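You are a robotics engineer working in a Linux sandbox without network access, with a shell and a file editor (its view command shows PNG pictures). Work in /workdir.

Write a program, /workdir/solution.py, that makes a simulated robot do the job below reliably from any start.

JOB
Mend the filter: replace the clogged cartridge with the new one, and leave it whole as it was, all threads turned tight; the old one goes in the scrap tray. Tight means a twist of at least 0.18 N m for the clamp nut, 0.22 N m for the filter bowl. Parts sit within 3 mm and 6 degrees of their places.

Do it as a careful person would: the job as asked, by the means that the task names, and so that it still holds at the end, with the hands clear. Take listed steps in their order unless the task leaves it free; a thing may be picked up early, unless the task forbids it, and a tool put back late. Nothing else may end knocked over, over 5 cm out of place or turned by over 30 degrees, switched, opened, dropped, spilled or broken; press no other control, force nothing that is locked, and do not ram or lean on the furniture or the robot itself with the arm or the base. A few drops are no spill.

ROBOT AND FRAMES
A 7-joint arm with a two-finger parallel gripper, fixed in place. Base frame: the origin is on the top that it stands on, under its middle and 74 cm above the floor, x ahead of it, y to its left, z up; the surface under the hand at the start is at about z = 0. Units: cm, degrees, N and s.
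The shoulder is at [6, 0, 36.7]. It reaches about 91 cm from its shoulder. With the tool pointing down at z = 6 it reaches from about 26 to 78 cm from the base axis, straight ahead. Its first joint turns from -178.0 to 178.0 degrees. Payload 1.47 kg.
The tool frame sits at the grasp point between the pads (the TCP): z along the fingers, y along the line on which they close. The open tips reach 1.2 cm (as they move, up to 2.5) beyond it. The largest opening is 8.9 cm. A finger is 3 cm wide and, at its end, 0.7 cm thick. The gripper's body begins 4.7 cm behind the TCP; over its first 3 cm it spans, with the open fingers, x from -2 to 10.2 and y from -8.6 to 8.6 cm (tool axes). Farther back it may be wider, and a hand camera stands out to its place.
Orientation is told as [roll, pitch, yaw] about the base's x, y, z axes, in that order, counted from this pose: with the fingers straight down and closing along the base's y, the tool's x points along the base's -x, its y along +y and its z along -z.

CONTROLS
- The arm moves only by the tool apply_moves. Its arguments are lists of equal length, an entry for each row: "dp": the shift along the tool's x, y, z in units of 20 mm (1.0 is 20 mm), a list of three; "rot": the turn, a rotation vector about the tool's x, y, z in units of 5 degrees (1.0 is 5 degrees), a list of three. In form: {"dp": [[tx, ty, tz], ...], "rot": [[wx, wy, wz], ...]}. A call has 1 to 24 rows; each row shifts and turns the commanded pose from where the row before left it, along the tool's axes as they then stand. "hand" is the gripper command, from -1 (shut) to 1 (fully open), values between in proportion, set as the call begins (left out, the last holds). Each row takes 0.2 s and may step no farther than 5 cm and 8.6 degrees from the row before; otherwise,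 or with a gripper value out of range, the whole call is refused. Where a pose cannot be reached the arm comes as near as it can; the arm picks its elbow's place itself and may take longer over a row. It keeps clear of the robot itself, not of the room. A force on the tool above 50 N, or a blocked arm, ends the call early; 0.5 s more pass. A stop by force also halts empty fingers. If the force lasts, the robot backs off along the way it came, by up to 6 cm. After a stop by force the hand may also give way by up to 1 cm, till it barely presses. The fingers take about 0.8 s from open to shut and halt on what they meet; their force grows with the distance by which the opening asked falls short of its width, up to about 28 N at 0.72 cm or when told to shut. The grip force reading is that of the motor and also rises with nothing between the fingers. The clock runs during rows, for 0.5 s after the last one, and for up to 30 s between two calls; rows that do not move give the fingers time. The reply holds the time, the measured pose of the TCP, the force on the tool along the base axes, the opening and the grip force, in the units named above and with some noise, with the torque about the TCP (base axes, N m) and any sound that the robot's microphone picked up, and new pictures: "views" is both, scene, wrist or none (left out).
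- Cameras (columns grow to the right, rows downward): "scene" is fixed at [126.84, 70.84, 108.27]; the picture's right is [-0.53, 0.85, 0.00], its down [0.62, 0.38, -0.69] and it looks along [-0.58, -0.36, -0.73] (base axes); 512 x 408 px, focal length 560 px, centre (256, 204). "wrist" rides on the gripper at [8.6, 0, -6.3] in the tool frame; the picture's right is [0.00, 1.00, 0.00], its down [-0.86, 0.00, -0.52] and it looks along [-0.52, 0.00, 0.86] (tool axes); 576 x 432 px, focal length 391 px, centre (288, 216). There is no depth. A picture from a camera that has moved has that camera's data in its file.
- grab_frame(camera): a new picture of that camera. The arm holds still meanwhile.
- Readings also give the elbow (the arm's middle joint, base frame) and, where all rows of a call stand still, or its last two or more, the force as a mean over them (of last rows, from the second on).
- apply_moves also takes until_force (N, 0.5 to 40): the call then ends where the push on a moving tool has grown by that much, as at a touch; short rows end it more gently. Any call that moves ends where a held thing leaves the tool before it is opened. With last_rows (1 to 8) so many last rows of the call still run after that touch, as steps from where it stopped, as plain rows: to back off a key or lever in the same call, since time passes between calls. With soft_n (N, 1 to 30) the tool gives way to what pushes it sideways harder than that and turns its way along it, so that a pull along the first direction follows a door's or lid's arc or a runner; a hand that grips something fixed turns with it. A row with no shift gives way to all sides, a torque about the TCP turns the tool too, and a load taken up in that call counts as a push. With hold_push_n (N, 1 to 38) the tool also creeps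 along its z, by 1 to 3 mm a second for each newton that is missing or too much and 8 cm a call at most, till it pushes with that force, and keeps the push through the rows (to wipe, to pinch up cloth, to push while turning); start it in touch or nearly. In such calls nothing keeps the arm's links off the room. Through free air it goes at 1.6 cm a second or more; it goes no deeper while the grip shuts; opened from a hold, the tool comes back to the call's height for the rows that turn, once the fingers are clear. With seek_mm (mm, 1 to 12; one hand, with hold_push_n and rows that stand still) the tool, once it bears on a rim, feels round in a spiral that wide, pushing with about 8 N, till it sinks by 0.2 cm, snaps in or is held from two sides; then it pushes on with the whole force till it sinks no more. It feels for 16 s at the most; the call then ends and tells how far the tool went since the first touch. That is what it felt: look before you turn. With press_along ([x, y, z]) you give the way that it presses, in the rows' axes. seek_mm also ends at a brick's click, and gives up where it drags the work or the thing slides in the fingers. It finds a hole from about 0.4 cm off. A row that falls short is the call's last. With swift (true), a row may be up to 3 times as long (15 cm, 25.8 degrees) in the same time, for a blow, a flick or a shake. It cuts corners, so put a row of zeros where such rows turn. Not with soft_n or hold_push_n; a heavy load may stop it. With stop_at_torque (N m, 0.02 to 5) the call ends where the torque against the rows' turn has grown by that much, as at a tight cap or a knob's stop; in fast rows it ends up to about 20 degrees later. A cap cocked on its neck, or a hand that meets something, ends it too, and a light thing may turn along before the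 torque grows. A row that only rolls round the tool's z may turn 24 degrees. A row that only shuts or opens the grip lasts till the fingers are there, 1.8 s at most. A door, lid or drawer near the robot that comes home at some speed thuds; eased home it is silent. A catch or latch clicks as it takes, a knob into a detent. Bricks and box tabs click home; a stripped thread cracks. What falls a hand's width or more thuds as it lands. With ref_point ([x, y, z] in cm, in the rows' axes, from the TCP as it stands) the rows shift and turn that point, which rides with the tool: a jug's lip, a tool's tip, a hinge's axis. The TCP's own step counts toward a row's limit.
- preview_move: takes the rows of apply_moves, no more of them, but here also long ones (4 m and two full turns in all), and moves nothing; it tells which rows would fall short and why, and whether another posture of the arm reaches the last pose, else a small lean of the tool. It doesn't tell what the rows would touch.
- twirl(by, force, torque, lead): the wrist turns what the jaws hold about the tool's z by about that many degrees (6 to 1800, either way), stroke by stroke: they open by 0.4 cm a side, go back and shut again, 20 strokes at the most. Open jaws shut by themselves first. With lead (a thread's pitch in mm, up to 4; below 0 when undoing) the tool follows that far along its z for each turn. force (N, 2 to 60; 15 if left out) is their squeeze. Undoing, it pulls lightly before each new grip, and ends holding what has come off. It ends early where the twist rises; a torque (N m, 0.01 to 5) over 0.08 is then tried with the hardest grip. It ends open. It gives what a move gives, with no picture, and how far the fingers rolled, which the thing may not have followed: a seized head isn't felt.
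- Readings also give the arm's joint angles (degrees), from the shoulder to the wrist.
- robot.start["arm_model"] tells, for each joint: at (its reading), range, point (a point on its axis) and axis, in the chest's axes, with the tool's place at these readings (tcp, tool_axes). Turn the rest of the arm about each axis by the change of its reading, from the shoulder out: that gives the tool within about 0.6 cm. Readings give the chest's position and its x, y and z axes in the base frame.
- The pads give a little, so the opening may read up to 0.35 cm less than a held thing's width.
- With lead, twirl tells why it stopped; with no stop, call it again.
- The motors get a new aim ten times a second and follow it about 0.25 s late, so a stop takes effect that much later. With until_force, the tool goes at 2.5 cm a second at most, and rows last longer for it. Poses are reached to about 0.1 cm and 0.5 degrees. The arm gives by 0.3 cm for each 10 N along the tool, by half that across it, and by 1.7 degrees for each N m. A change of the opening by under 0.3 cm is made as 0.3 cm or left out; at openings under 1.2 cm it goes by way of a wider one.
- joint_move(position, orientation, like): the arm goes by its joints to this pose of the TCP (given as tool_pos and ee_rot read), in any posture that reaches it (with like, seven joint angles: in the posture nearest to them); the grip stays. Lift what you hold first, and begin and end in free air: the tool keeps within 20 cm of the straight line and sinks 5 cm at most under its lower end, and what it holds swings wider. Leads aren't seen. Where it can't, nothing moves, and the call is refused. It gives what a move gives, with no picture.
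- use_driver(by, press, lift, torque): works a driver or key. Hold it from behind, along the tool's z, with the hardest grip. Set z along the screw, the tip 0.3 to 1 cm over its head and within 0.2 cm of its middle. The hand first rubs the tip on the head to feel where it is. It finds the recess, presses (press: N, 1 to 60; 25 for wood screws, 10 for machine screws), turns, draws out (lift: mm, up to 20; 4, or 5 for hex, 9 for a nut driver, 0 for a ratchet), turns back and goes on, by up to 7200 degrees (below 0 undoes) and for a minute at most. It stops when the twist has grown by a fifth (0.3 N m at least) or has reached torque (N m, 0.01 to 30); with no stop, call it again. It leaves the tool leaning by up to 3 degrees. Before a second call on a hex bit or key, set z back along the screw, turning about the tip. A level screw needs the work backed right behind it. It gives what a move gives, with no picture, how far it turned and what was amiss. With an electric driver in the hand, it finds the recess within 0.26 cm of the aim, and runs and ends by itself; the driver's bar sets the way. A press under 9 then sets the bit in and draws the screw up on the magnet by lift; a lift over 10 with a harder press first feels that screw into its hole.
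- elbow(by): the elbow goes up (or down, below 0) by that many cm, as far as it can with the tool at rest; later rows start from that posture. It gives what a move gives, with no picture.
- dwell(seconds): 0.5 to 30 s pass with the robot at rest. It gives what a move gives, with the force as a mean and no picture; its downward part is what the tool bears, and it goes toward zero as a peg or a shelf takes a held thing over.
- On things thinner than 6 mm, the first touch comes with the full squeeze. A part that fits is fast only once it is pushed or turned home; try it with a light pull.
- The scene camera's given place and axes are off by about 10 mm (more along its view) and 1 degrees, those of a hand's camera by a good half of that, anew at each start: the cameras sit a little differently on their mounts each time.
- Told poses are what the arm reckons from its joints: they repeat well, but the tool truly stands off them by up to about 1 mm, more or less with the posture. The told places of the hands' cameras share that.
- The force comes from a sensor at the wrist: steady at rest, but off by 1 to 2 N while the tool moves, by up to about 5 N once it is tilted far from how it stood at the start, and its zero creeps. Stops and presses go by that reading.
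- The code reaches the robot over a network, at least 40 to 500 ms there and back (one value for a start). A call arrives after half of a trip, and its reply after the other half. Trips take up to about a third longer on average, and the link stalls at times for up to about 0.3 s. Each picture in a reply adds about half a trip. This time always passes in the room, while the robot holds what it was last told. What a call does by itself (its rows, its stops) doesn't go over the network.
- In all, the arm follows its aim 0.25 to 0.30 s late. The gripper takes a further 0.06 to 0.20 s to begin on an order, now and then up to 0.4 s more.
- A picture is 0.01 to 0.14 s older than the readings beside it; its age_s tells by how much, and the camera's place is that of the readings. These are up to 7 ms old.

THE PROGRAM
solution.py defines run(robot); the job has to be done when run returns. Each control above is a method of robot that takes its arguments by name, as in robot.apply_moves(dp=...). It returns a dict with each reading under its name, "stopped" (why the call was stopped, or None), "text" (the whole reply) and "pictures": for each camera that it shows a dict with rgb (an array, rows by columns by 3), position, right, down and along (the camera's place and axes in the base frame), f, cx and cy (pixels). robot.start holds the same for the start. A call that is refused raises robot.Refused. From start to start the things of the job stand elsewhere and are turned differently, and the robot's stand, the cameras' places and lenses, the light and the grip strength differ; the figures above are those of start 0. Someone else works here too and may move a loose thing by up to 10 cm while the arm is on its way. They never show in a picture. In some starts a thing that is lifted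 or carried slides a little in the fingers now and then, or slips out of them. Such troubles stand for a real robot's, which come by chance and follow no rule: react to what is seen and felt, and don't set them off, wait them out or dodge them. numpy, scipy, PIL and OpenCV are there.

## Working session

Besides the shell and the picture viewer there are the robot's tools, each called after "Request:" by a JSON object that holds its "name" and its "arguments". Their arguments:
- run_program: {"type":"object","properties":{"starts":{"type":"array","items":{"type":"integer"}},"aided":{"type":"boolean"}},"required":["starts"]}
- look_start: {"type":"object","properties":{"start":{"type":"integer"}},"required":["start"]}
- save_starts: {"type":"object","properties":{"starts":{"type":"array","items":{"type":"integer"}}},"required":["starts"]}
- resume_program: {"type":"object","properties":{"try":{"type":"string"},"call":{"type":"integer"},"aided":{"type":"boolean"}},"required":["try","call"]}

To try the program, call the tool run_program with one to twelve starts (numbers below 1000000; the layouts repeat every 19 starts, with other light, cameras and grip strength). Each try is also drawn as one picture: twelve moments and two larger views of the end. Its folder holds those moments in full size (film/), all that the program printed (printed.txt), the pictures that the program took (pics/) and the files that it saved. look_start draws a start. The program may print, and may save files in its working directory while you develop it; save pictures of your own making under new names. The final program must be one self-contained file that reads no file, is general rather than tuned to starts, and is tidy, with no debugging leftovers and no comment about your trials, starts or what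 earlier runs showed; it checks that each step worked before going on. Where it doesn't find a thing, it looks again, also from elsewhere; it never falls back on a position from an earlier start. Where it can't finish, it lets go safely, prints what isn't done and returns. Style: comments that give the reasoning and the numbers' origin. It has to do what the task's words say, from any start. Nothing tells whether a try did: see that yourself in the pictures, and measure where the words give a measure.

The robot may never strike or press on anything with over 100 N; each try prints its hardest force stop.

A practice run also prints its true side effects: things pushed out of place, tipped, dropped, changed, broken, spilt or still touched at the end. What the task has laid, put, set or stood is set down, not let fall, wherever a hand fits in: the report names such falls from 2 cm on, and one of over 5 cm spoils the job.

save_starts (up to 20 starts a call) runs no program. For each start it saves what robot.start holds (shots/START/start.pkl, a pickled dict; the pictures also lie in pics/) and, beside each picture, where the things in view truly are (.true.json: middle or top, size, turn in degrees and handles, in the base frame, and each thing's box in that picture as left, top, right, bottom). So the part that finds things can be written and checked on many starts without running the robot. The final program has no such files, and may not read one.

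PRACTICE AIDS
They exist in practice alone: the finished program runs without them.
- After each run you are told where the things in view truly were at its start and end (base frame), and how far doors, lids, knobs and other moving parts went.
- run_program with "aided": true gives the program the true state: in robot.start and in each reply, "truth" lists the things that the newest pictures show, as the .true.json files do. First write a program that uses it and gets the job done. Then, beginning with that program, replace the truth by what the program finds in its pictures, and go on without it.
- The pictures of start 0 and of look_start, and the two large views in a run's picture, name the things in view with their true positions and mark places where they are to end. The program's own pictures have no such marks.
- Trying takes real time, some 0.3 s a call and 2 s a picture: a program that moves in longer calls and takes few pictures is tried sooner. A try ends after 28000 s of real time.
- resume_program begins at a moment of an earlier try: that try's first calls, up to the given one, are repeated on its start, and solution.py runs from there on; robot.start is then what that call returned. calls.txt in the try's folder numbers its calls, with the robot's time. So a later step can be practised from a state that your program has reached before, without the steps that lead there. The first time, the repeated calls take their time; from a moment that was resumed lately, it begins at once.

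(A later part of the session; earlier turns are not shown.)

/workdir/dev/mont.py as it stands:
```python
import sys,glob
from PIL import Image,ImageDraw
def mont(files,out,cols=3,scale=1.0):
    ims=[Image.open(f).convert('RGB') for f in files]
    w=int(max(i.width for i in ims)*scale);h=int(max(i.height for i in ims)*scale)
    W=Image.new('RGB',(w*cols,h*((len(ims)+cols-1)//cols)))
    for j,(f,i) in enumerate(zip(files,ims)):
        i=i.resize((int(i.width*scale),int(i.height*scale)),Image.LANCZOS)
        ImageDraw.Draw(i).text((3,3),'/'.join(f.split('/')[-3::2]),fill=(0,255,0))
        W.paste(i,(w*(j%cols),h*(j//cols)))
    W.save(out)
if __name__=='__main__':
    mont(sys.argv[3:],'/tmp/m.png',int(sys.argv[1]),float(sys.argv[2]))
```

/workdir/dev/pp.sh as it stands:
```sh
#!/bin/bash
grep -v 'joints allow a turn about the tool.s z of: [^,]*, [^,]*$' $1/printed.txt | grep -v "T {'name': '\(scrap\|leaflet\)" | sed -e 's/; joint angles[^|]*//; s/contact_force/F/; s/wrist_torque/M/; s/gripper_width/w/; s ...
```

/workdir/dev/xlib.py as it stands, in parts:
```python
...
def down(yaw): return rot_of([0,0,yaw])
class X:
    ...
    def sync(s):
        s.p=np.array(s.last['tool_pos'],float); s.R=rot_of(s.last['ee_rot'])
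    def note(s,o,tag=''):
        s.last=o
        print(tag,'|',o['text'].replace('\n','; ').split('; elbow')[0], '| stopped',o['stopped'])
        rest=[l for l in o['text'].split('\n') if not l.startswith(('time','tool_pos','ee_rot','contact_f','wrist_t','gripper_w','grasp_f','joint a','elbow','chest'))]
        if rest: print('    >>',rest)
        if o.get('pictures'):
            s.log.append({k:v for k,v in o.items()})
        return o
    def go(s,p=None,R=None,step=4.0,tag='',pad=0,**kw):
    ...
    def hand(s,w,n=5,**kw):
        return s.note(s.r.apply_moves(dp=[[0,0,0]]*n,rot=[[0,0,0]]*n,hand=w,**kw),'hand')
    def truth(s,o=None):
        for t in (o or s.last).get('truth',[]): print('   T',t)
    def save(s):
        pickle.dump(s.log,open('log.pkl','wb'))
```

View /tmp/m.png

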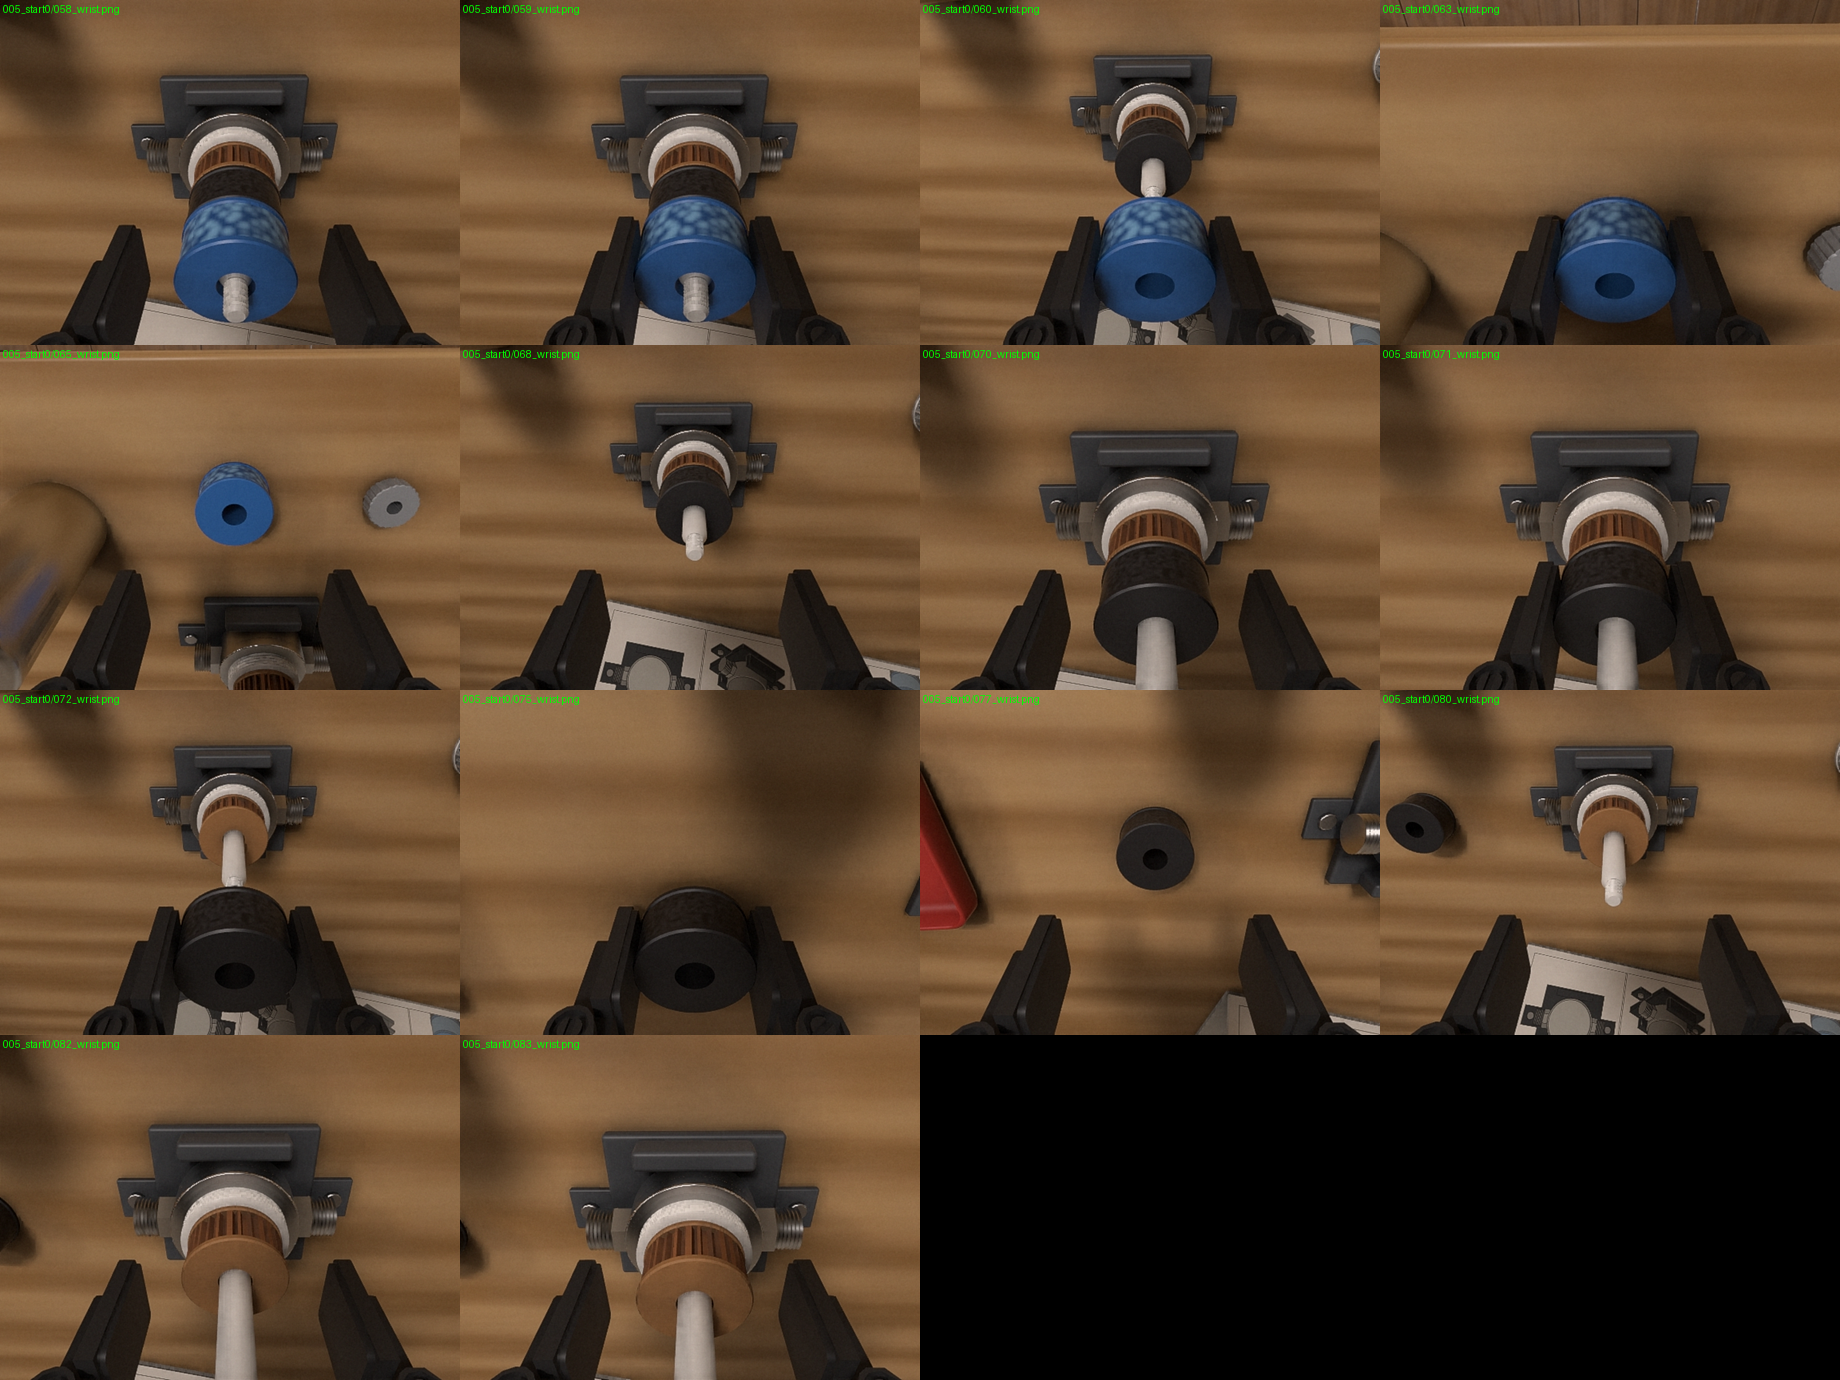

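```bash
cd /workdir; tail -1 runs/005_start0/calls.txt; cat > dev/e5.py <<'EOF'
def run(robot):
    x=X(robot)
    c=np.array([55,29.5])
    Y=down(-90)
    x.go([c[0],c[1],8.1],Y)
    x.hand(-1,views='wrist')
    x.go([c[0],c[1],17.5],Y,step=1,views='wrist')
    x.go([45,20,22],Y)
    x.go([24,28,22],Y)
    x.go([24,28,5],Y)
    x.go([24,28,3.5],Y,until_force=5,step=0.3,views='wrist')
    x.hand(0.5)
    x.go([24,28,22],Y,views='wrist'); x.truth()
    # new one
    Z=down(-150)
    x.go([c[0],c[1],20],Z,views='wrist')
    R=Z@Ro.from_euler('y',12,degrees=True).as_matrix()
    print(robot.preview_move(dp=[(Z.T@np.array([18,3.8,0])/2).tolist(),(Z.T@np.array([0,0,-17])/2).tolist()],rot=[[0,0,0]]*2))
    print(R[:,2])
    if R[0,2]<0: R=Z@Ro.from_euler('y',-12,degrees=True).as_matrix()
    x.go([70,33,15],R,views='wrist')
    x.go([72.8,33.2,3],R,views='wrist')
    x.hand(-1,views='wrist')
    x.go([70,33,8],R,views='wrist')
    x.go([66,30,8],R)
    x.go([66,30,2.5],R,until_force=5,step=0.5,views='wrist')
    x.hand(0.5)
    x.go([66,30,12],Z,views='wrist'); x.truth()
    x.save()
EOF
cat dev/xlib.py dev/e5.py > solution.py
```

```text
65 392.5 s apply_moves
```

Request:
{"name": "resume_program", "arguments": {"try": "005_start0", "call": 65, "aided": true}}

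```text
start 0: the program ran to its end; ended at 429 s after 19 calls; force stops 0; side effects: none; picture: runs/006_start0/film.png
truly, at the start (base frame, cm): new cartridge middle [73.0, 33.3, 1.2], turned 83.0 degrees; filter bowl middle [55.0, 29.5, 8.4], turned 180.0 degrees; scrap top [21.7, 28.1, 0.4], turned -176.0 degrees; scrap tray middle [21.7, 28.1, 1.1], turned -176.0 degrees
truly, at the end (base frame, cm): new cartridge middle [66.3, 30.3, 1.2], turned 82.0 degrees; carbon cartridge middle [40.0, 28.1, 1.2], turned -180.0 degrees; mineral cartridge middle [53.0, 42.0, 1.2], turned -180.0 degrees; clamp nut middle [62.0, 41.9, 0.7], turned -180.0 degrees; filter bowl middle [42.1, 40.2, 5.0], turned 47.0 degrees; clogged cartridge middle [24.1, 27.9, 1.6], turned 180.0 degrees; scrap top [21.8, 28.1, 0.4], turned -177.0 degrees; leaflet middle [63.1, -1.5, 13.3], turned 162.0 degrees
5, 86.3, -31.4, 33.5, 14.8] | stopped None
    >> ["joints allow a turn about the tool's z of: [210.0, -200.0]"]
 | time: 424.2; tool_pos: [66.05, 30.22, 3.13]; ee_rot: [0.0, 12.0, -149.7]; contact_force: [0.0, 0.5, 0.1]; wrist_torque: [-0.03, 0.0, 0.01]; gripper_width: 4.15; grasp_force: 27.9; joint angles: [9.6, 60.6, 20.8, 83.1, -32.6, 29.8, 15.3] | stopped stopped in row 11: the force on the tool changed by as much as was asked; the commanded pose now lies on the row's line, as far along as the tool got
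    >> ["joints allow a turn about the tool's z of: [210.0, -200.0]", "stopped in row 11: the force on the tool changed by as much as was asked; the commanded pose now lies on the row's line, as far along as the tool got"]
hand | time: 427.1; tool_pos: [66.0, 30.09, 3.12]; ee_rot: [0.0, 12.0, -149.7]; contact_force: [-0.1, -0.1, -0.9]; mean force: [0.0, 0.36, -0.75]; wrist_torque: [0.04, -0.01, 0.0]; gripper_width: 6.63; grasp_force: 0.1; joint angles: [9.4, 60.4, 20.7, 83.4, -32.6, 29.6, 15.3] | stopped None
    >> ['mean force: [0.0, 0.36, -0.75]', "joints allow a turn about the tool's z of: [210.0, -200.0]"]
 | time: 428.5; tool_pos: [65.89, 29.92, 12.0]; ee_rot: [-0.1, 0.2, -150.2]; contact_force: [0.2, 0.4, -0.3]; wrist_torque: [-0.05, 0.05, 0.0]; gripper_width: 6.63; grasp_force: 0.0; joint angles: [10.7, 56.8, 25.0, 70.2, -24.6, 57.9, 8.8] | stopped None
    >> ["joints allow a turn about the tool's z of: [190.0, -200.0]"]
   T {'name': 'new cartridge', 'centre': [66.3, 30.3, 1.2], 'size': [4.2, 4.2, 2.3], 'yaw': 82.0, 'tilt': 0, 'foot_top_z': [0.0, 2.3]}
   T {'name': 'carbon cartridge', 'centre': [40.0, 28.1, 1.2], 'size': [4.2, 4.2, 2.3], 'yaw': -180.0, 'tilt': 0, 'foot_top_z': [0.0, 2.3]}
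   T {'name': 'mineral cartridge', 'centre': [53.0, 42.0, 1.2], 'size': [4.2, 4.2, 2.3], 'yaw': -180.0, 'tilt': 0, 'foot_top_z': [0.0, 2.3]}
   T {'name': 'clamp nut', 'centre': [62.0, 41.9, 0.7], 'size': [2.8, 2.8, 1.4], 'yaw': -180.0, 'tilt': 0, 'foot_top_z': [0.0, 1.4]}
   T {'name': 'filter bowl', 'centre': [42.1, 40.2, 5.0], 'size': [5.8, 5.8, 9.9], 'yaw': 47.0, 'tilt': 0, 'foot_top_z': [0.0, 9.9]}
   T {'name': 'clogged cartridge', 'centre': [24.1, 27.9, 1.6], 'size': [4.2, 4.2, 2.3], 'yaw': 180.0, 'tilt': 0, 'foot_top_z': [0.4, 2.7]}
   T {'name': 'scrap', 'top': [21.8, 28.1, 0.4], 'size': [12.4, 10.4], 'yaw': -177.0}
   T {'name': 'leaflet', 'centre': [63.1, -1.5, 13.3], 'size': [42.0, 19.3, 26.5], 'yaw': 162.0, 'tilt': 0, 'foot_top_z': [0.0, 26.5]}
```

```bash
cd /workdir; dev/pp.sh runs/006_start0 | grep -v "carbon\|mineral\|bowl\|nut"| cut -c1-400; python3 dev/mont.py 4 0.8 $(ls runs/006_start0/pics/*wrist.png | tail -11)
```

```text
 | time: 393.6; p: [55.01, 29.57, 8.13]; ee_rot: [-0.3, 0.1, -90.0]; F: [0.3, 0.6, -0.5]; M: [-0.07, 0.06, 0.01]; w: 6.67; gf: 0.1
hand | time: 395.7; p: [55.0, 29.55, 8.1]; ee_rot: [-0.3, 0.1, -90.0]; F: [0.1, 0.6, -0.5]; mean force: [-0.09, 0.46, -0.39]; M: [-0.09, 0.03, 0.0]; w: 4.19; gf: 27.6
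 | time: 398.4; p: [55.01, 29.46, 17.44]; ee_rot: [-0.4, 0.1, -90.0]; F: [-0.1, 0.4, -0.4]; M: [-0.05, 0.01, 0.01]; w: 4.19; gf: 27.4
 | time: 400.1; p: [45.07, 19.97, 21.96]; ee_rot: [-0.3, 0.1, -90.0]; F: [0.5, 0.3, -0.9]; M: [-0.03, 0.09, 0.01]; w: 4.19; gf: 27.6
 | time: 402.1; p: [24.02, 27.9, 22.11]; ee_rot: [-0.3, 0.1, -90.0]; F: [-0.1, 0.5, -0.6]; M: [-0.06, 0.01, 0.01]; w: 4.19; gf: 27.9
 | time: 403.8; p: [23.95, 27.97, 5.05]; ee_rot: [-0.4, 0.2, -89.9]; F: [-0.5, 0.2, -0.4]; M: [0.0, -0.05, 0.01]; w: 4.19; gf: 27.4
 | time: 405.6; p: [23.98, 27.94, 4.06]; ee_rot: [-0.4, 0.1, -90.0]; F: [0.2, 0.0, 0.4]; M: [-0.02, 0.07, 0.02]; w: 4.19; gf: 27.4| stopped stopped in row 5: the force on the tool changed by as much as was asked; the commanded pose now lies on the row's line, as far along as the tool got
    >> [, "stopped in row 5: the force on the tool changed by as much as was asked; the commanded pose now lies on the row's line, as far along as the tool got"]
hand | time: 407.7; p: [23.97, 27.95, 4.11]; ee_rot: [-0.3, 0.2, -90.0]; F: [-0.3, 0.3, 1.2]; mean force: [-0.38, 0.16, 0.89]; M: [0.0, -0.02, 0.02]; w: 6.67; gf: 0.3
 | time: 409.4; p: [23.87, 28.03, 21.98]; ee_rot: [0.3, 0.0, -90.0]; F: [-0.5, 0.8, -0.4]; M: [-0.1, -0.06, 0.0]; w: 6.67; gf: 0.0
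   T {'name': 'new cartridge', 'centre': [73.0, 33.3, 1.2], 'yaw': 83.0, 'tilt': 0, 'foot_top_z': [0.0, 2.3]}
   T {'name': 'clogged cartridge', 'centre': [24.1, 27.9, 1.6], 'yaw': 180.0, 'tilt': 0, 'foot_top_z': [0.4, 2.7]}
 | time: 411.7; p: [55.0, 29.55, 20.1]; ee_rot: [0.0, -0.3, -149.9]; F: [0.0, 0.6, 0.0]; M: [-0.07, 0.02, 0.01]; w: 6.67; gf: 0.0
[ 0.18005681  0.10395585 -0.9781476 ]
 | time: 413.8; p: [69.92, 33.14, 15.06]; ee_rot: [0.0, 11.9, -149.7]; F: [-0.2, 0.6, -0.7]; M: [-0.06, -0.02, -0.01]; w: 6.67; gf: 0.1
 | time: 415.5; p: [72.71, 33.34, 3.12]; ee_rot: [0.0, 11.9, -149.7]; F: [-0.8, 0.0, -0.7]; M: [0.02, -0.11, -0.01]; w: 6.67; gf: 0.0
hand | time: 417.9; p: [72.75, 33.3, 3.13]; ee_rot: [0.0, 12.0, -149.7]; F: [-0.1, 0.7, -0.3]; mean force: [-0.19, 0.46, -0.47]; M: [-0.06, -0.02, -0.01]; w: 4.15; gf: 27.6
 | time: 419.8; p: [69.89, 33.19, 8.12]; ee_rot: [0.0, 12.0, -149.7]; F: [-0.1, 0.7, -0.6]; M: [-0.08, -0.01, 0.0]; w: 4.15; gf: 27.6
 | time: 421.0; p: [65.91, 30.2, 8.15]; ee_rot: [0.0, 12.1, -149.8]; F: [-0.2, 0.3, -0.3]; M: [-0.04, -0.01, -0.01]; w: 4.15; gf: 27.8
 | time: 424.2; p: [66.05, 30.22, 3.13]; ee_rot: [0.0, 12.0, -149.7]; F: [0.0, 0.5, 0.1]; M: [-0.03, 0.0, 0.01]; w: 4.15; gf: 27.9| stopped stopped in row 11: the force on the tool changed by as much as was asked; the commanded pose now lies on the row's line, as far along as the tool got
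    >> [, "stopped in row 11: the force on the tool changed by as much as was asked; the commanded pose now lies on the row's line, as far along as the tool got"]
hand | time: 427.1; p: [66.0, 30.09, 3.12]; ee_rot: [0.0, 12.0, -149.7]; F: [-0.1, -0.1, -0.9]; mean force: [0.0, 0.36, -0.75]; M: [0.04, -0.01, 0.0]; w: 6.63; gf: 0.1
 | time: 428.5; p: [65.89, 29.92, 12.0]; ee_rot: [-0.1, 0.2, -150.2]; F: [0.2, 0.4, -0.3]; M: [-0.05, 0.05, 0.0]; w: 6.63; gf: 0.0
   T {'name': 'new cartridge', 'centre': [66.3, 30.3, 1.2], 'yaw': 82.0, 'tilt': 0, 'foot_top_z': [0.0, 2.3]}
   T {'name': 'clogged cartridge', 'centre': [24.1, 27.9, 1.6], 'yaw': 180.0, 'tilt': 0, 'foot_top_z': [0.4, 2.7]}
```

View /tmp/m.png

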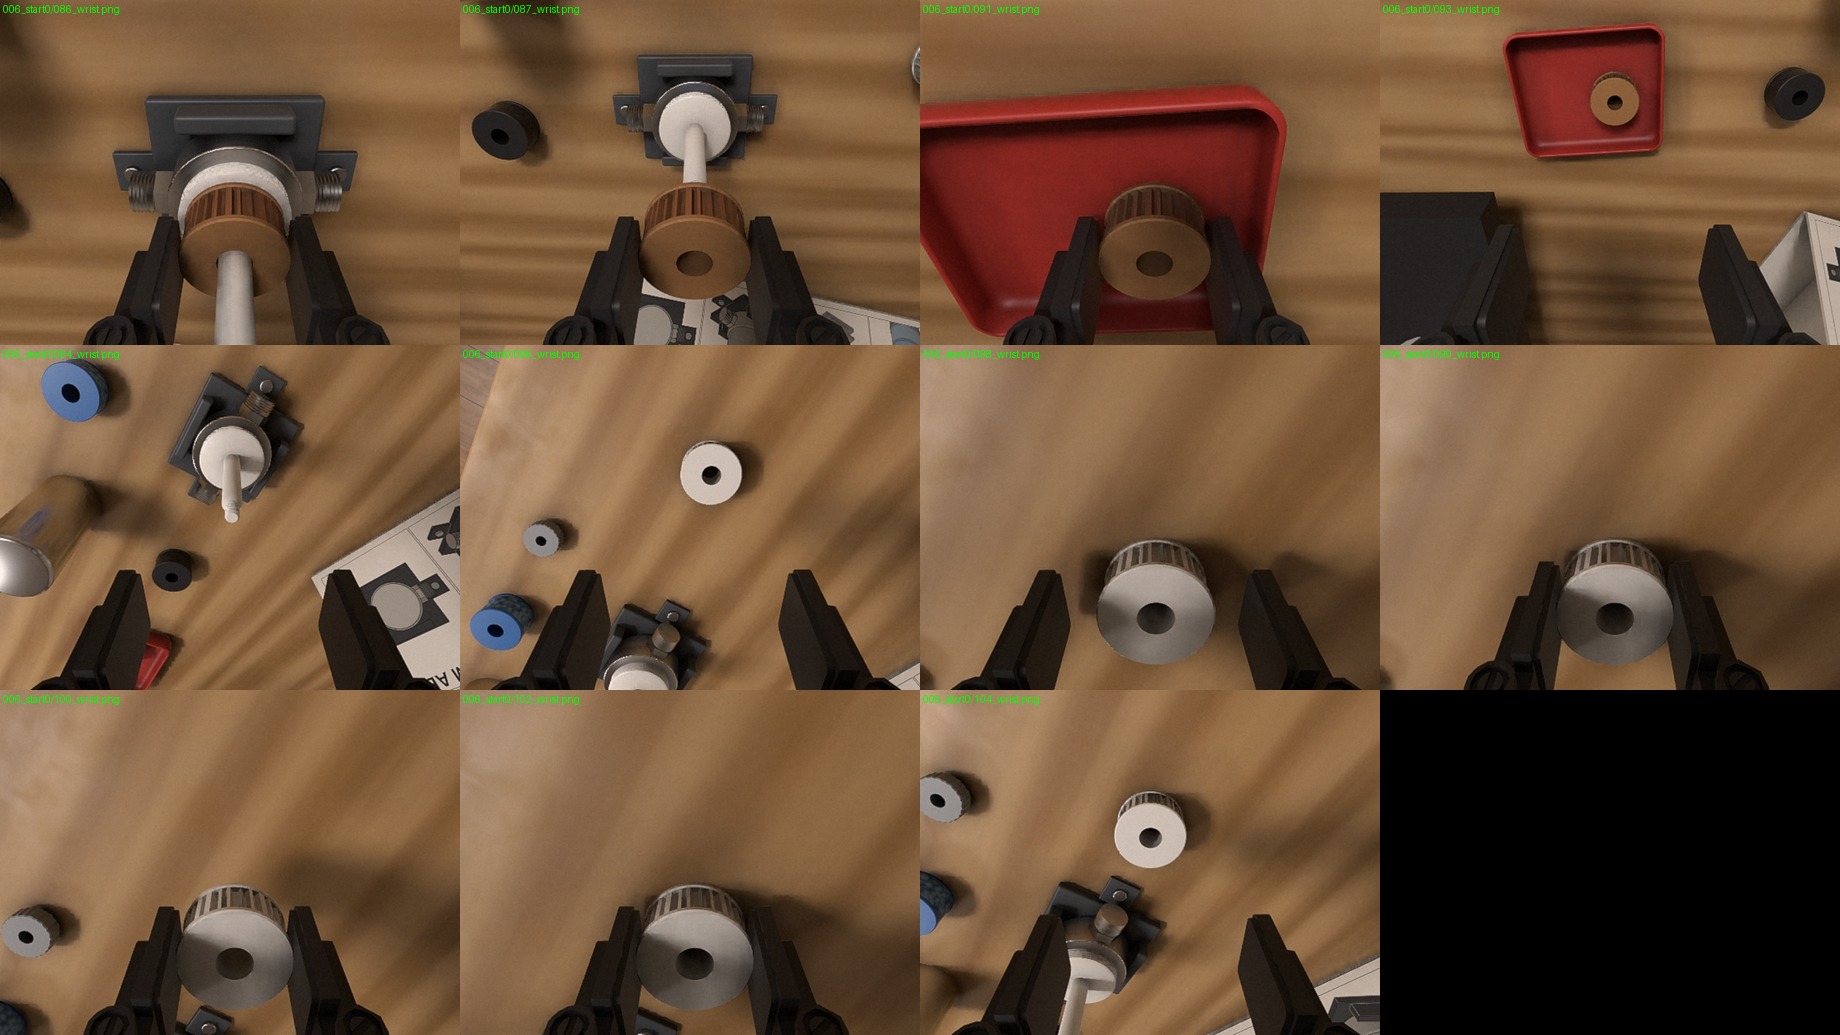

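```bash
cd /workdir; tail -1 runs/006_start0/calls.txt; cat > dev/e6.py <<'EOF'
def run(robot):
    x=X(robot)
    c=np.array([55,29.5])
    Y=down(-90)
    def put(src,ztop,dz,off,Y=Y):
        x.go([*src,17],Y,hand=0.5)
        x.go([*src,2.3+dz],Y)
        x.hand(-1)
        x.go([*src,15.5+dz],Y)
        q=c+off
        x.go([*q,15.5+dz],Y,views='wrist')
        o=x.go([*q,ztop+dz+1.0],Y,until_force=6,step=0.4,tag='INS')
        if o['stopped']:
            x.note(robot.apply_moves(dp=[[0,0,0]]*3,rot=[[0,0,0]]*3,hold_push_n=8,seek_mm=4,views='wrist'),'SEEK'); x.sync()
            x.go([*x.p[:2],ztop+dz+1.0],until_force=6,step=0.4,tag='INS')
        x.go([*x.p[:2],ztop+dz-0.2],until_force=6,step=0.3,views='wrist',tag='SEAT')
        x.note(robot.dwell(seconds=0.5))
        x.hand(0.5)
        x.go([*x.p[:2],17],views='wrist'); x.truth()
    put((66.3,30.3),6.7,1.4,np.array([0.15,0]),down(-150))
    put((40.0,28.1),9.0,0.6,np.array([0,0.3]))
    put((53.0,42.0),11.3,0.6,np.array([0.45,0]))
    x.save()
EOF
cat dev/xlib.py dev/e6.py > solution.py
```

```text
84 428.5 s apply_moves
```

Request:
{"name": "resume_program", "arguments": {"try": "006_start0", "call": 84, "aided": true}}

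```text
start 0: the program ran to its end; ended at 503 s after 34 calls; force stops 0; side effects: none; picture: runs/007_start0/film.png
truly, at the start (base frame, cm): new cartridge middle [73.0, 33.3, 1.2], turned 83.0 degrees; filter bowl middle [55.0, 29.5, 8.4], turned 180.0 degrees; scrap top [21.7, 28.1, 0.4], turned -176.0 degrees; scrap tray middle [21.7, 28.1, 1.1], turned -176.0 degrees
truly, at the end (base frame, cm): new cartridge middle [55.1, 29.5, 5.6], turned 82.0 degrees; carbon cartridge middle [55.0, 29.6, 7.9], turned 179.0 degrees; mineral cartridge middle [55.0, 29.6, 10.2], turned -180.0 degrees; clamp nut middle [62.0, 41.9, 0.7], turned -180.0 degrees; filter bowl middle [42.2, 40.5, 5.0], turned 47.0 degrees; clogged cartridge middle [24.1, 27.9, 1.6], turned 180.0 degrees; scrap top [21.8, 28.1, 0.4], turned -177.0 degrees; leaflet middle [63.1, -1.5, 13.3], turned 162.0 degrees; scrap tray middle [21.8, 28.1, 1.1], turned -177.0 degrees
ow's line, as far along as the tool got
    >> ["joints allow a turn about the tool's z of: [270.0, -150.0]", "stopped in row 4: the force on the tool changed by as much as was asked; the commanded pose now lies on the row's line, as far along as the tool got"]
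 | time: 499.5; tool_pos: [55.04, 29.58, 11.91]; ee_rot: [-0.1, 0.1, -90.0]; contact_force: [0.2, 0.5, -0.1]; mean force: [0.0, 0.14, -0.43]; wrist_torque: [-0.1, 0.07, 0.0]; gripper_width: 4.19; grasp_force: 27.5; joint angles: [0.0, 42.6, 35.7, 101.7, -32.8, 46.6, -38.2] | stopped None
    >> ['mean force: [0.0, 0.14, -0.43]']
hand | time: 501.6; tool_pos: [55.04, 29.58, 11.9]; ee_rot: [-0.1, 0.1, -90.0]; contact_force: [0.3, 0.7, -0.5]; mean force: [0.21, 0.51, -0.58]; wrist_torque: [-0.08, 0.07, 0.0]; gripper_width: 6.67; grasp_force: 0.1; joint angles: [0.0, 42.6, 35.7, 101.7, -32.8, 46.6, -38.2] | stopped None
    >> ['mean force: [0.21, 0.51, -0.58]', "joints allow a turn about the tool's z of: [270.0, -150.0]"]
 | time: 502.6; tool_pos: [55.05, 29.59, 17.01]; ee_rot: [0.0, 0.1, -90.1]; contact_force: [0.2, 0.6, -0.2]; wrist_torque: [-0.05, 0.05, -0.01]; gripper_width: 6.67; grasp_force: 0.1; joint angles: [-2.0, 37.2, 38.9, 101.4, -28.8, 51.7, -40.5] | stopped None
    >> ["joints allow a turn about the tool's z of: [270.0, -150.0]"]
   T {'name': 'new cartridge', 'centre': [55.1, 29.5, 5.6], 'size': [4.2, 4.2, 2.3], 'yaw': 82.0, 'tilt': 0, 'foot_top_z': [4.4, 6.7]}
   T {'name': 'carbon cartridge', 'centre': [55.0, 29.6, 7.9], 'size': [4.2, 4.2, 2.3], 'yaw': 179.0, 'tilt': 0, 'foot_top_z': [6.7, 9.0]}
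   T {'name': 'mineral cartridge', 'centre': [55.0, 29.6, 10.2], 'size': [4.2, 4.2, 2.3], 'yaw': -180.0, 'tilt': 0, 'foot_top_z': [9.0, 11.3]}
   T {'name': 'clamp nut', 'centre': [62.0, 41.9, 0.7], 'size': [2.8, 2.8, 1.4], 'yaw': -180.0, 'tilt': 0, 'foot_top_z': [0.0, 1.4]}
   T {'name': 'filter bowl', 'centre': [42.2, 40.5, 5.0], 'size': [5.8, 5.8, 9.9], 'yaw': 47.0, 'tilt': 0, 'foot_top_z': [0.0, 9.9]}
   T {'name': 'clogged cartridge', 'centre': [24.1, 27.9, 1.6], 'size': [4.2, 4.2, 2.3], 'yaw': 180.0, 'tilt': 0, 'foot_top_z': [0.4, 2.7]}
   T {'name': 'scrap', 'top': [21.8, 28.1, 0.4], 'size': [12.4, 10.4], 'yaw': -177.0}
   T {'name': 'leaflet', 'centre': [63.1, -1.5, 13.3], 'size': [42.0, 19.3, 26.5], 'yaw': 162.0, 'tilt': 0, 'foot_top_z': [0.0, 26.5]}
   T {'name': 'scrap tray', 'centre': [21.8, 28.1, 1.1], 'size': [13.0, 11.0, 2.2], 'yaw': -177.0, 'tilt': 0, 'foot_top_z': [0.0, 2.2]}
```

```bash
cd /workdir; dev/pp.sh runs/007_start0 | grep -v "clogged\|bowl\|nut"| sed 's/: the force on the tool changed.*//' | grep -v '>> \[, "stopped in'| cut -c1-400; tail -1 runs/007_start0/calls.txt
```

```text
 | time: 429.7; p: [66.28, 30.39, 16.92]; ee_rot: [-0.4, -0.1, -150.1]; F: [0.0, 0.5, -0.8]; M: [-0.06, 0.02, 0.01]; w: 6.63; gf: 0.1
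 | time: 431.9; p: [66.34, 30.39, 3.67]; ee_rot: [-0.3, -0.1, -150.1]; F: [-0.3, 0.7, -0.6]; M: [-0.08, -0.02, 0.01]; w: 6.63; gf: 0.0
hand | time: 434.8; p: [66.25, 30.32, 3.66]; ee_rot: [-0.3, -0.1, -150.1]; F: [0.0, 0.5, -0.6]; mean force: [-0.08, 0.75, -0.33]; M: [-0.05, 0.02, 0.0]; w: 4.15; gf: 27.5
 | time: 436.4; p: [66.26, 30.39, 16.84]; ee_rot: [-0.3, -0.1, -150.1]; F: [0.1, 0.4, -0.4]; M: [-0.04, 0.02, 0.01]; w: 4.15; gf: 27.7
 | time: 437.7; p: [55.11, 29.45, 16.83]; ee_rot: [-0.2, -0.2, -150.2]; F: [-0.1, 0.6, -0.9]; M: [-0.09, 0.02, 0.0]; w: 4.15; gf: 27.5
INS | time: 442.4; p: [55.13, 29.58, 9.03]; ee_rot: [-0.1, -0.3, -150.1]; F: [0.2, 0.4, -0.9]; M: [-0.03, 0.09, 0.01]; w: 4.15; gf: 27.3
SEAT | time: 444.3; p: [55.13, 29.58, 8.05]; ee_rot: [-0.1, -0.2, -150.1]; F: [0.1, 0.5, 0.1]; M: [-0.07, 0.04, 0.0]; w: 4.15; gf: 27.9| stopped stopped in row 5
 | time: 445.5; p: [55.13, 29.59, 8.05]; ee_rot: [-0.1, -0.2, -150.1]; F: [0.3, 0.6, -0.1]; mean force: [0.24, 0.5, -0.09]; M: [-0.08, 0.05, 0.0]; w: 4.15; gf: 27.6
    >> ['mean force: [0.24, 0.5, -0.09]']
hand | time: 447.6; p: [55.13, 29.59, 8.05]; ee_rot: [-0.1, -0.2, -150.1]; F: [0.2, 0.5, -0.1]; mean force: [0.17, 0.57, -0.32]; M: [-0.06, 0.06, 0.0]; w: 6.63; gf: 0.1
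 | time: 449.0; p: [55.13, 29.57, 17.04]; ee_rot: [-0.1, -0.2, -150.1]; F: [0.0, 0.3, -0.5]; M: [-0.03, 0.02, 0.01]; w: 6.63; gf: 0.0
   T {'name': 'new cartridge', 'centre': [55.1, 29.5, 5.6], 'yaw': 82.0, 'tilt': 0, 'foot_top_z': [4.4, 6.7]}
   T {'name': 'carbon cartridge', 'centre': [40.0, 28.1, 1.2], 'yaw': -180.0, 'tilt': 0, 'foot_top_z': [0.0, 2.3]}
   T {'name': 'mineral cartridge', 'centre': [53.0, 42.0, 1.2], 'yaw': -180.0, 'tilt': 0, 'foot_top_z': [0.0, 2.3]}
 | time: 451.4; p: [40.0, 28.04, 16.99]; ee_rot: [0.3, 0.0, -89.8]; F: [0.6, 0.3, -0.4]; M: [-0.02, 0.11, 0.0]; w: 6.63; gf: 0.1
 | time: 453.6; p: [40.07, 28.1, 2.94]; ee_rot: [0.2, 0.1, -89.9]; F: [-0.1, 0.4, -0.6]; M: [-0.05, 0.03, 0.02]; w: 6.63; gf: 0.1
hand | time: 456.7; p: [40.08, 28.1, 2.95]; ee_rot: [0.2, 0.2, -89.8]; F: [0.3, 0.5, 0.0]; mean force: [0.1, 0.45, -0.23]; M: [-0.06, 0.06, 0.01]; w: 4.19; gf: 27.6
 | time: 458.2; p: [40.0, 28.08, 16.11]; ee_rot: [0.1, 0.0, -89.8]; F: [0.2, 0.8, -0.7]; M: [-0.11, 0.05, 0.01]; w: 4.19; gf: 27.8
 | time: 459.6; p: [55.01, 29.77, 16.02]; ee_rot: [0.0, 0.0, -89.9]; F: [0.4, 0.8, -0.9]; M: [-0.09, 0.09, 0.01]; w: 4.19; gf: 27.0
INS | time: 461.7; p: [54.99, 29.81, 14.15]; ee_rot: [0.1, 0.0, -89.9]; F: [-0.2, 0.3, 0.3]; M: [-0.06, 0.02, 0.01]; w: 4.19; gf: 27.3| stopped stopped in row 7
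SEEK | time: 469.9; p: [55.0, 29.55, 9.66]; ee_rot: [0.2, 0.2, -90.6]; F: [-0.2, 0.2, 0.4]; mean force: [-0.83, -1.1, 4.5]; M: [-0.04, 0.0, 0.01]; w: 4.19; gf: 27.9| stopped stopped in row 3: it sank and bears again, or is held from two sides; the commanded pose is now the measured one
    >> ['mean force: [-0.83, -1.1, 4.5]', , 'the tool went since the first touch: [-0.01, -0.25, -4.49]', 'stopped in row 3: it sank and bears again, or is held from two sides; the commanded pose is now the measured one']
INS | time: 471.3; p: [54.99, 29.54, 10.59]; ee_rot: [0.2, 0.2, -90.6]; F: [0.0, 0.6, -0.5]; M: [-0.09, 0.02, 0.01]; w: 4.19; gf: 27.7
SEAT | time: 473.0; p: [55.02, 29.54, 9.66]; ee_rot: [0.2, 0.2, -90.6]; F: [-0.4, 0.2, 0.2]; M: [-0.06, 0.01, 0.01]; w: 4.19; gf: 27.1| stopped stopped in row 4
 | time: 474.2; p: [55.02, 29.54, 9.66]; ee_rot: [0.2, 0.2, -90.6]; F: [0.3, -0.1, -0.2]; mean force: [0.17, 0.17, -0.15]; M: [-0.01, 0.05, 0.01]; w: 4.19; gf: 28.0
    >> ['mean force: [0.17, 0.17, -0.15]']
hand | time: 476.3; p: [55.02, 29.54, 9.66]; ee_rot: [0.2, 0.2, -90.6]; F: [0.2, 0.5, -0.6]; mean force: [0.2, 0.39, -0.37]; M: [-0.05, 0.05, 0.01]; w: 6.67; gf: 0.0
 | time: 477.5; p: [55.01, 29.52, 16.97]; ee_rot: [0.3, 0.3, -90.6]; F: [0.2, 0.4, -0.2]; M: [-0.03, 0.04, 0.0]; w: 6.67; gf: 0.0
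   T {'name': 'new cartridge', 'centre': [55.1, 29.5, 5.6], 'yaw': 82.0, 'tilt': 0, 'foot_top_z': [4.4, 6.7]}
   T {'name': 'carbon cartridge', 'centre': [55.0, 29.6, 7.9], 'yaw': 179.0, 'tilt': 0, 'foot_top_z': [6.7, 9.0]}
   T {'name': 'mineral cartridge', 'centre': [53.0, 42.0, 1.2], 'yaw': -180.0, 'tilt': 0, 'foot_top_z': [0.0, 2.3]}
 | time: 479.2; p: [53.07, 41.99, 16.97]; ee_rot: [-0.1, 0.0, -90.1]; F: [-0.3, 0.7, -0.6]; M: [-0.08, -0.02, 0.01]; w: 6.67; gf: 0.0
 | time: 480.8; p: [52.99, 42.0, 2.89]; ee_rot: [-0.2, 0.1, -90.1]; F: [0.0, 0.7, -0.3]; M: [-0.07, 0.03, 0.0]; w: 6.67; gf: 0.1
hand | time: 483.1; p: [53.0, 42.01, 2.94]; ee_rot: [-0.1, 0.1, -90.0]; F: [0.0, 0.5, -0.4]; mean force: [0.21, 0.59, -0.29]; M: [-0.06, 0.02, 0.0]; w: 4.19; gf: 27.6
 | time: 484.7; p: [52.99, 41.94, 16.13]; ee_rot: [-0.1, 0.1, -90.0]; F: [0.8, 0.5, -0.4]; M: [-0.04, 0.13, 0.0]; w: 4.19; gf: 27.7
 | time: 486.2; p: [55.43, 29.58, 16.1]; ee_rot: [-0.1, 0.1, -89.9]; F: [-0.3, 0.6, -1.0]; M: [-0.06, -0.03, 0.0]; w: 4.19; gf: 27.3
INS | time: 487.9; p: [55.48, 29.55, 15.32]; ee_rot: [-0.1, 0.1, -90.0]; F: [0.7, 0.3, -0.1]; M: [-0.01, 0.08, 0.0]; w: 4.19; gf: 27.7| stopped stopped in row 5
SEEK | time: 495.2; p: [55.02, 29.58, 11.92]; ee_rot: [-0.1, 0.0, -90.0]; F: [0.1, 0.0, -0.1]; mean force: [-0.18, -0.04, 4.47]; M: [-0.07, 0.08, 0.0]; w: 4.19; gf: 27.6| stopped stopped in row 3: it sank and bears again, or is held from two sides; the commanded pose is now the measured one
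    >> ['mean force: [-0.18, -0.04, 4.47]', , 'the tool went since the first touch: [-0.53, -0.02, -3.4]', 'stopped in row 3: it sank and bears again, or is held from two sides; the commanded pose is now the measured one']
INS | time: 496.5; p: [55.04, 29.55, 12.88]; ee_rot: [-0.1, 0.0, -90.1]; F: [-0.3, 0.0, -0.5]; M: [-0.08, 0.07, -0.01]; w: 4.19; gf: 28.2
SEAT | time: 498.2; p: [55.04, 29.58, 11.9]; ee_rot: [-0.1, 0.1, -90.0]; F: [-0.2, 0.1, -0.2]; M: [-0.1, 0.03, 0.0]; w: 4.19; gf: 27.0| stopped stopped in row 4
 | time: 499.5; p: [55.04, 29.58, 11.91]; ee_rot: [-0.1, 0.1, -90.0]; F: [0.2, 0.5, -0.1]; mean force: [0.0, 0.14, -0.43]; M: [-0.1, 0.07, 0.0]; w: 4.19; gf: 27.5
    >> ['mean force: [0.0, 0.14, -0.43]']
hand | time: 501.6; p: [55.04, 29.58, 11.9]; ee_rot: [-0.1, 0.1, -90.0]; F: [0.3, 0.7, -0.5]; mean force: [0.21, 0.51, -0.58]; M: [-0.08, 0.07, 0.0]; w: 6.67; gf: 0.1
 | time: 502.6; p: [55.05, 29.59, 17.01]; ee_rot: [0.0, 0.1, -90.1]; F: [0.2, 0.6, -0.2]; M: [-0.05, 0.05, -0.01]; w: 6.67; gf: 0.1
   T {'name': 'new cartridge', 'centre': [55.1, 29.5, 5.6], 'yaw': 82.0, 'tilt': 0, 'foot_top_z': [4.4, 6.7]}
   T {'name': 'carbon cartridge', 'centre': [55.0, 29.6, 7.9], 'yaw': 179.0, 'tilt': 0, 'foot_top_z': [6.7, 9.0]}
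   T {'name': 'mineral cartridge', 'centre': [55.0, 29.6, 10.2], 'yaw': -180.0, 'tilt': 0, 'foot_top_z': [9.0, 11.3]}
118 502.6 s apply_moves
```

```bash
cd /workdir; cat > dev/e7.py <<'EOF'
def run(robot):
    x=X(robot)
    c=np.array([55,29.5])
    Y=down(-90)
    src=(62,41.9)
    x.go([*src,17],Y,hand=0.2)
    x.go([*src,2.65],Y)
    x.hand(-1,views='wrist')
    x.go([*src,16.5],Y)
    q=c+[0.1,0]
    x.go([*q,16.5],Y,views='wrist')
    o=x.go([*q,14.0],Y,until_force=5,step=0.25,tag='INS',views='wrist'); x.truth()
    x.note(robot.apply_moves(dp=[[0,0,0]]*3,rot=[[0,0,0]]*3,hold_push_n=5,views='wrist'),'PUSH'); x.sync(); x.truth()
    for i in range(5):
        o=x.note(robot.twirl(by=1800,force=20,lead=1.25,torque=0.25),'twirl'); x.sync()
        x.go(views='wrist'); x.truth()
        if o['stopped']: break
    x.save()
EOF
cat dev/xlib.py dev/e7.py > solution.py
```

```text
(no output)
```

Request:
{"name": "resume_program", "arguments": {"try": "007_start0", "call": 118, "aided": true}}

```text
start 0: the program ran to its end; ended at 679 s after 13 calls; force stops 0; side effects: none; picture: runs/008_start0/film.png
truly, at the start (base frame, cm): new cartridge middle [73.0, 33.3, 1.2], turned 83.0 degrees; filter bowl middle [55.0, 29.5, 8.4], turned 180.0 degrees; scrap top [21.7, 28.1, 0.4], turned -176.0 degrees; scrap tray middle [21.7, 28.1, 1.1], turned -176.0 degrees
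truly, at the end (base frame, cm): new cartridge middle [55.1, 29.5, 5.5], turned 82.0 degrees; carbon cartridge middle [55.0, 29.6, 7.8], turned 179.0 degrees; mineral cartridge middle [55.0, 29.6, 10.1], turned -175.0 degrees; clamp nut middle [55.0, 29.5, 12.0], turned -64.0 degrees; filter bowl middle [42.2, 40.5, 5.0], turned 47.0 degrees; clogged cartridge middle [24.1, 27.9, 1.6], turned 180.0 degrees; scrap top [21.8, 28.1, 0.4], turned -177.0 degrees; leaflet middle [63.1, -1.5, 13.3], turned 162.0 degrees; scrap tray middle [21.8, 28.1, 1.1], turned -177.0 degrees
'size': [4.2, 4.2, 2.3], 'yaw': 180.0, 'tilt': 0, 'foot_top_z': [0.4, 2.7]}
   T {'name': 'scrap', 'top': [21.8, 28.1, 0.4], 'size': [12.4, 10.4], 'yaw': -177.0}
   T {'name': 'leaflet', 'centre': [63.1, -1.5, 13.3], 'size': [42.0, 19.3, 26.5], 'yaw': 162.0, 'tilt': 0, 'foot_top_z': [0.0, 26.5]}
   T {'name': 'scrap tray', 'centre': [21.8, 28.1, 1.1], 'size': [13.0, 11.0, 2.2], 'yaw': -177.0, 'tilt': 0, 'foot_top_z': [0.0, 2.2]}
twirl | time: 677.8; tool_pos: [54.98, 29.48, 14.23]; ee_rot: [-0.6, -0.4, 73.3]; contact_force: [-0.1, 0.4, 0.2]; mean force: [-0.06, 0.42, -0.02]; wrist_torque: [-0.04, 0.0, 0.0]; gripper_width: 4.25; grasp_force: 0.1; joint angles: [48.0, 34.3, -18.9, 103.9, 15.1, 43.5, 127.9] | stopped the twist at the wrist rose to the torque asked for
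    >> ['mean force: [-0.06, 0.42, -0.02]', 'fingers rolled: 310.0', 'strokes: 4', 'stopped: the twist at the wrist rose to the torque asked for']
 | time: 678.6; tool_pos: [54.98, 29.48, 14.23]; ee_rot: [-0.6, -0.4, 73.3]; contact_force: [0.2, 0.2, -0.1]; mean force: [0.07, 0.36, -0.06]; wrist_torque: [-0.02, 0.05, 0.0]; gripper_width: 4.25; grasp_force: 0.1; joint angles: [48.0, 34.3, -18.9, 103.9, 15.1, 43.5, 127.9] | stopped None
    >> ['mean force: [0.07, 0.36, -0.06]', "joints allow a turn about the tool's z of: [70.0, -350.0]"]
   T {'name': 'new cartridge', 'centre': [55.1, 29.5, 5.5], 'size': [4.2, 4.2, 2.3], 'yaw': 82.0, 'tilt': 0, 'foot_top_z': [4.4, 6.7]}
   T {'name': 'carbon cartridge', 'centre': [55.0, 29.6, 7.8], 'size': [4.2, 4.2, 2.3], 'yaw': 179.0, 'tilt': 0, 'foot_top_z': [6.7, 9.0]}
   T {'name': 'mineral cartridge', 'centre': [55.0, 29.6, 10.1], 'size': [4.2, 4.2, 2.3], 'yaw': -175.0, 'tilt': 0, 'foot_top_z': [9.0, 11.3]}
   T {'name': 'clamp nut', 'centre': [55.0, 29.5, 12.0], 'size': [2.8, 2.8, 1.4], 'yaw': -64.0, 'tilt': 0, 'foot_top_z': [11.3, 12.7]}
   T {'name': 'filter bowl', 'centre': [42.2, 40.5, 5.0], 'size': [5.8, 5.8, 9.9], 'yaw': 47.0, 'tilt': 0, 'foot_top_z': [0.0, 9.9]}
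   T {'name': 'clogged cartridge', 'centre': [24.1, 27.9, 1.6], 'size': [4.2, 4.2, 2.3], 'yaw': 180.0, 'tilt': 0, 'foot_top_z': [0.4, 2.7]}
   T {'name': 'scrap', 'top': [21.8, 28.1, 0.4], 'size': [12.4, 10.4], 'yaw': -177.0}
   T {'name': 'leaflet', 'centre': [63.1, -1.5, 13.3], 'size': [42.0, 19.3, 26.5], 'yaw': 162.0, 'tilt': 0, 'foot_top_z': [0.0, 26.5]}
   T {'name': 'scrap tray', 'centre': [21.8, 28.1, 1.1], 'size': [13.0, 11.0, 2.2], 'yaw': -177.0, 'tilt': 0, 'foot_top_z': [0.0, 2.2]}
```

```bash
cd /workdir; dev/pp.sh runs/008_start0 | grep -v "cartr\|bowl"| sed 's/: the force on the tool changed.*//' | grep -v '>> \[, "stopped in'| cut -c1-400; tail -1 runs/008_start0/calls.txt
```

```text
 | time: 505.0; p: [62.07, 41.9, 17.13]; ee_rot: [-0.1, 0.0, -90.0]; F: [0.2, 1.0, 0.1]; M: [-0.13, 0.07, 0.0]; w: 5.36; gf: 0.1
 | time: 507.2; p: [62.08, 41.91, 2.7]; ee_rot: [-0.1, 0.1, -90.1]; F: [0.4, 1.0, -0.1]; M: [-0.13, 0.08, 0.0]; w: 5.36; gf: 0.0
hand | time: 509.5; p: [62.06, 41.96, 2.73]; ee_rot: [-0.1, 0.1, -90.1]; F: [0.4, 0.7, -0.2]; mean force: [0.32, 0.93, -0.16]; M: [-0.09, 0.06, 0.0]; w: 2.79; gf: 27.5
 | time: 511.1; p: [62.05, 41.91, 16.52]; ee_rot: [-0.2, 0.0, -90.0]; F: [-0.1, 0.2, -1.3]; M: [-0.01, 0.01, 0.0]; w: 2.79; gf: 27.8
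 | time: 512.7; p: [55.13, 29.47, 16.58]; ee_rot: [-0.1, 0.1, -90.1]; F: [0.5, 0.6, -0.2]; M: [-0.06, 0.1, 0.0]; w: 2.79; gf: 27.6
INS | time: 515.0; p: [55.19, 29.61, 15.11]; ee_rot: [-0.1, 0.1, -90.1]; F: [0.6, 0.7, 1.0]; M: [-0.06, 0.06, 0.0]; w: 2.79; gf: 28.7| stopped stopped in row 8
   T {'name': 'clamp nut', 'centre': [55.2, 29.5, 13.1], 'yaw': -180.0, 'tilt': 0, 'foot_top_z': [12.4, 13.8]}
PUSH | time: 516.4; p: [55.21, 29.64, 15.1]; ee_rot: [-0.1, 0.0, -90.0]; F: [-1.2, -0.8, 5.3]; mean force: [-1.16, -0.46, 4.58]; M: [-0.06, 0.13, 0.0]; w: 2.79; gf: 27.6
   T {'name': 'clamp nut', 'centre': [55.2, 29.6, 13.1], 'yaw': -180.0, 'tilt': 0, 'foot_top_z': [12.4, 13.8]}
twirl | time: 579.9; p: [55.14, 29.63, 14.63]; ee_rot: [0.9, -0.5, 19.9]; F: [0.1, 0.7, -0.5]; mean force: [0.33, 0.59, -1.07]; M: [-0.07, 0.04, -0.01]; w: 4.19; gf: 0.1
    >> ['mean force: [0.33, 0.59, -1.07]', 'fingers rolled: 1150.0', 'strokes: 7']
 | time: 580.8; p: [55.14, 29.63, 14.64]; ee_rot: [0.9, -0.5, 19.9]; F: [0.3, 0.6, -0.8]; mean force: [0.13, 0.63, -0.53]; M: [-0.06, 0.07, -0.01]; w: 4.19; gf: 0.1
   T {'name': 'clamp nut', 'centre': [55.0, 29.5, 12.4], 'yaw': 110.0, 'tilt': 0, 'foot_top_z': [11.7, 13.1]}
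twirl | time: 641.2; p: [55.04, 29.59, 14.36]; ee_rot: [-0.2, -0.7, 19.7]; F: [0.2, 0.3, -0.2]; mean force: [0.37, 0.53, -0.48]; M: [-0.04, 0.05, 0.0]; w: 4.19; gf: 0.1
    >> ['mean force: [0.37, 0.53, -0.48]', 'fingers rolled: 900.0', 'strokes: 6']
 | time: 642.1; p: [55.04, 29.59, 14.36]; ee_rot: [-0.2, -0.7, 19.7]; F: [0.0, 0.4, -0.1]; mean force: [0.18, 0.53, -0.05]; M: [-0.04, 0.02, -0.01]; w: 4.19; gf: 0.0
   T {'name': 'clamp nut', 'centre': [55.0, 29.5, 12.1], 'yaw': -69.0, 'tilt': 0, 'foot_top_z': [11.4, 12.8]}
twirl | time: 677.8; p: [54.98, 29.48, 14.23]; ee_rot: [-0.6, -0.4, 73.3]; F: [-0.1, 0.4, 0.2]; mean force: [-0.06, 0.42, -0.02]; M: [-0.04, 0.0, 0.0]; w: 4.25; gf: 0.1| stopped the twist at the wrist rose to the torque asked for
    >> ['mean force: [-0.06, 0.42, -0.02]', 'fingers rolled: 310.0', 'strokes: 4', 'stopped: the twist at the wrist rose to the torque asked for']
 | time: 678.6; p: [54.98, 29.48, 14.23]; ee_rot: [-0.6, -0.4, 73.3]; F: [0.2, 0.2, -0.1]; mean force: [0.07, 0.36, -0.06]; M: [-0.02, 0.05, 0.0]; w: 4.25; gf: 0.1
   T {'name': 'clamp nut', 'centre': [55.0, 29.5, 12.0], 'yaw': -64.0, 'tilt': 0, 'foot_top_z': [11.3, 12.7]}
131 678.6 s apply_moves
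```

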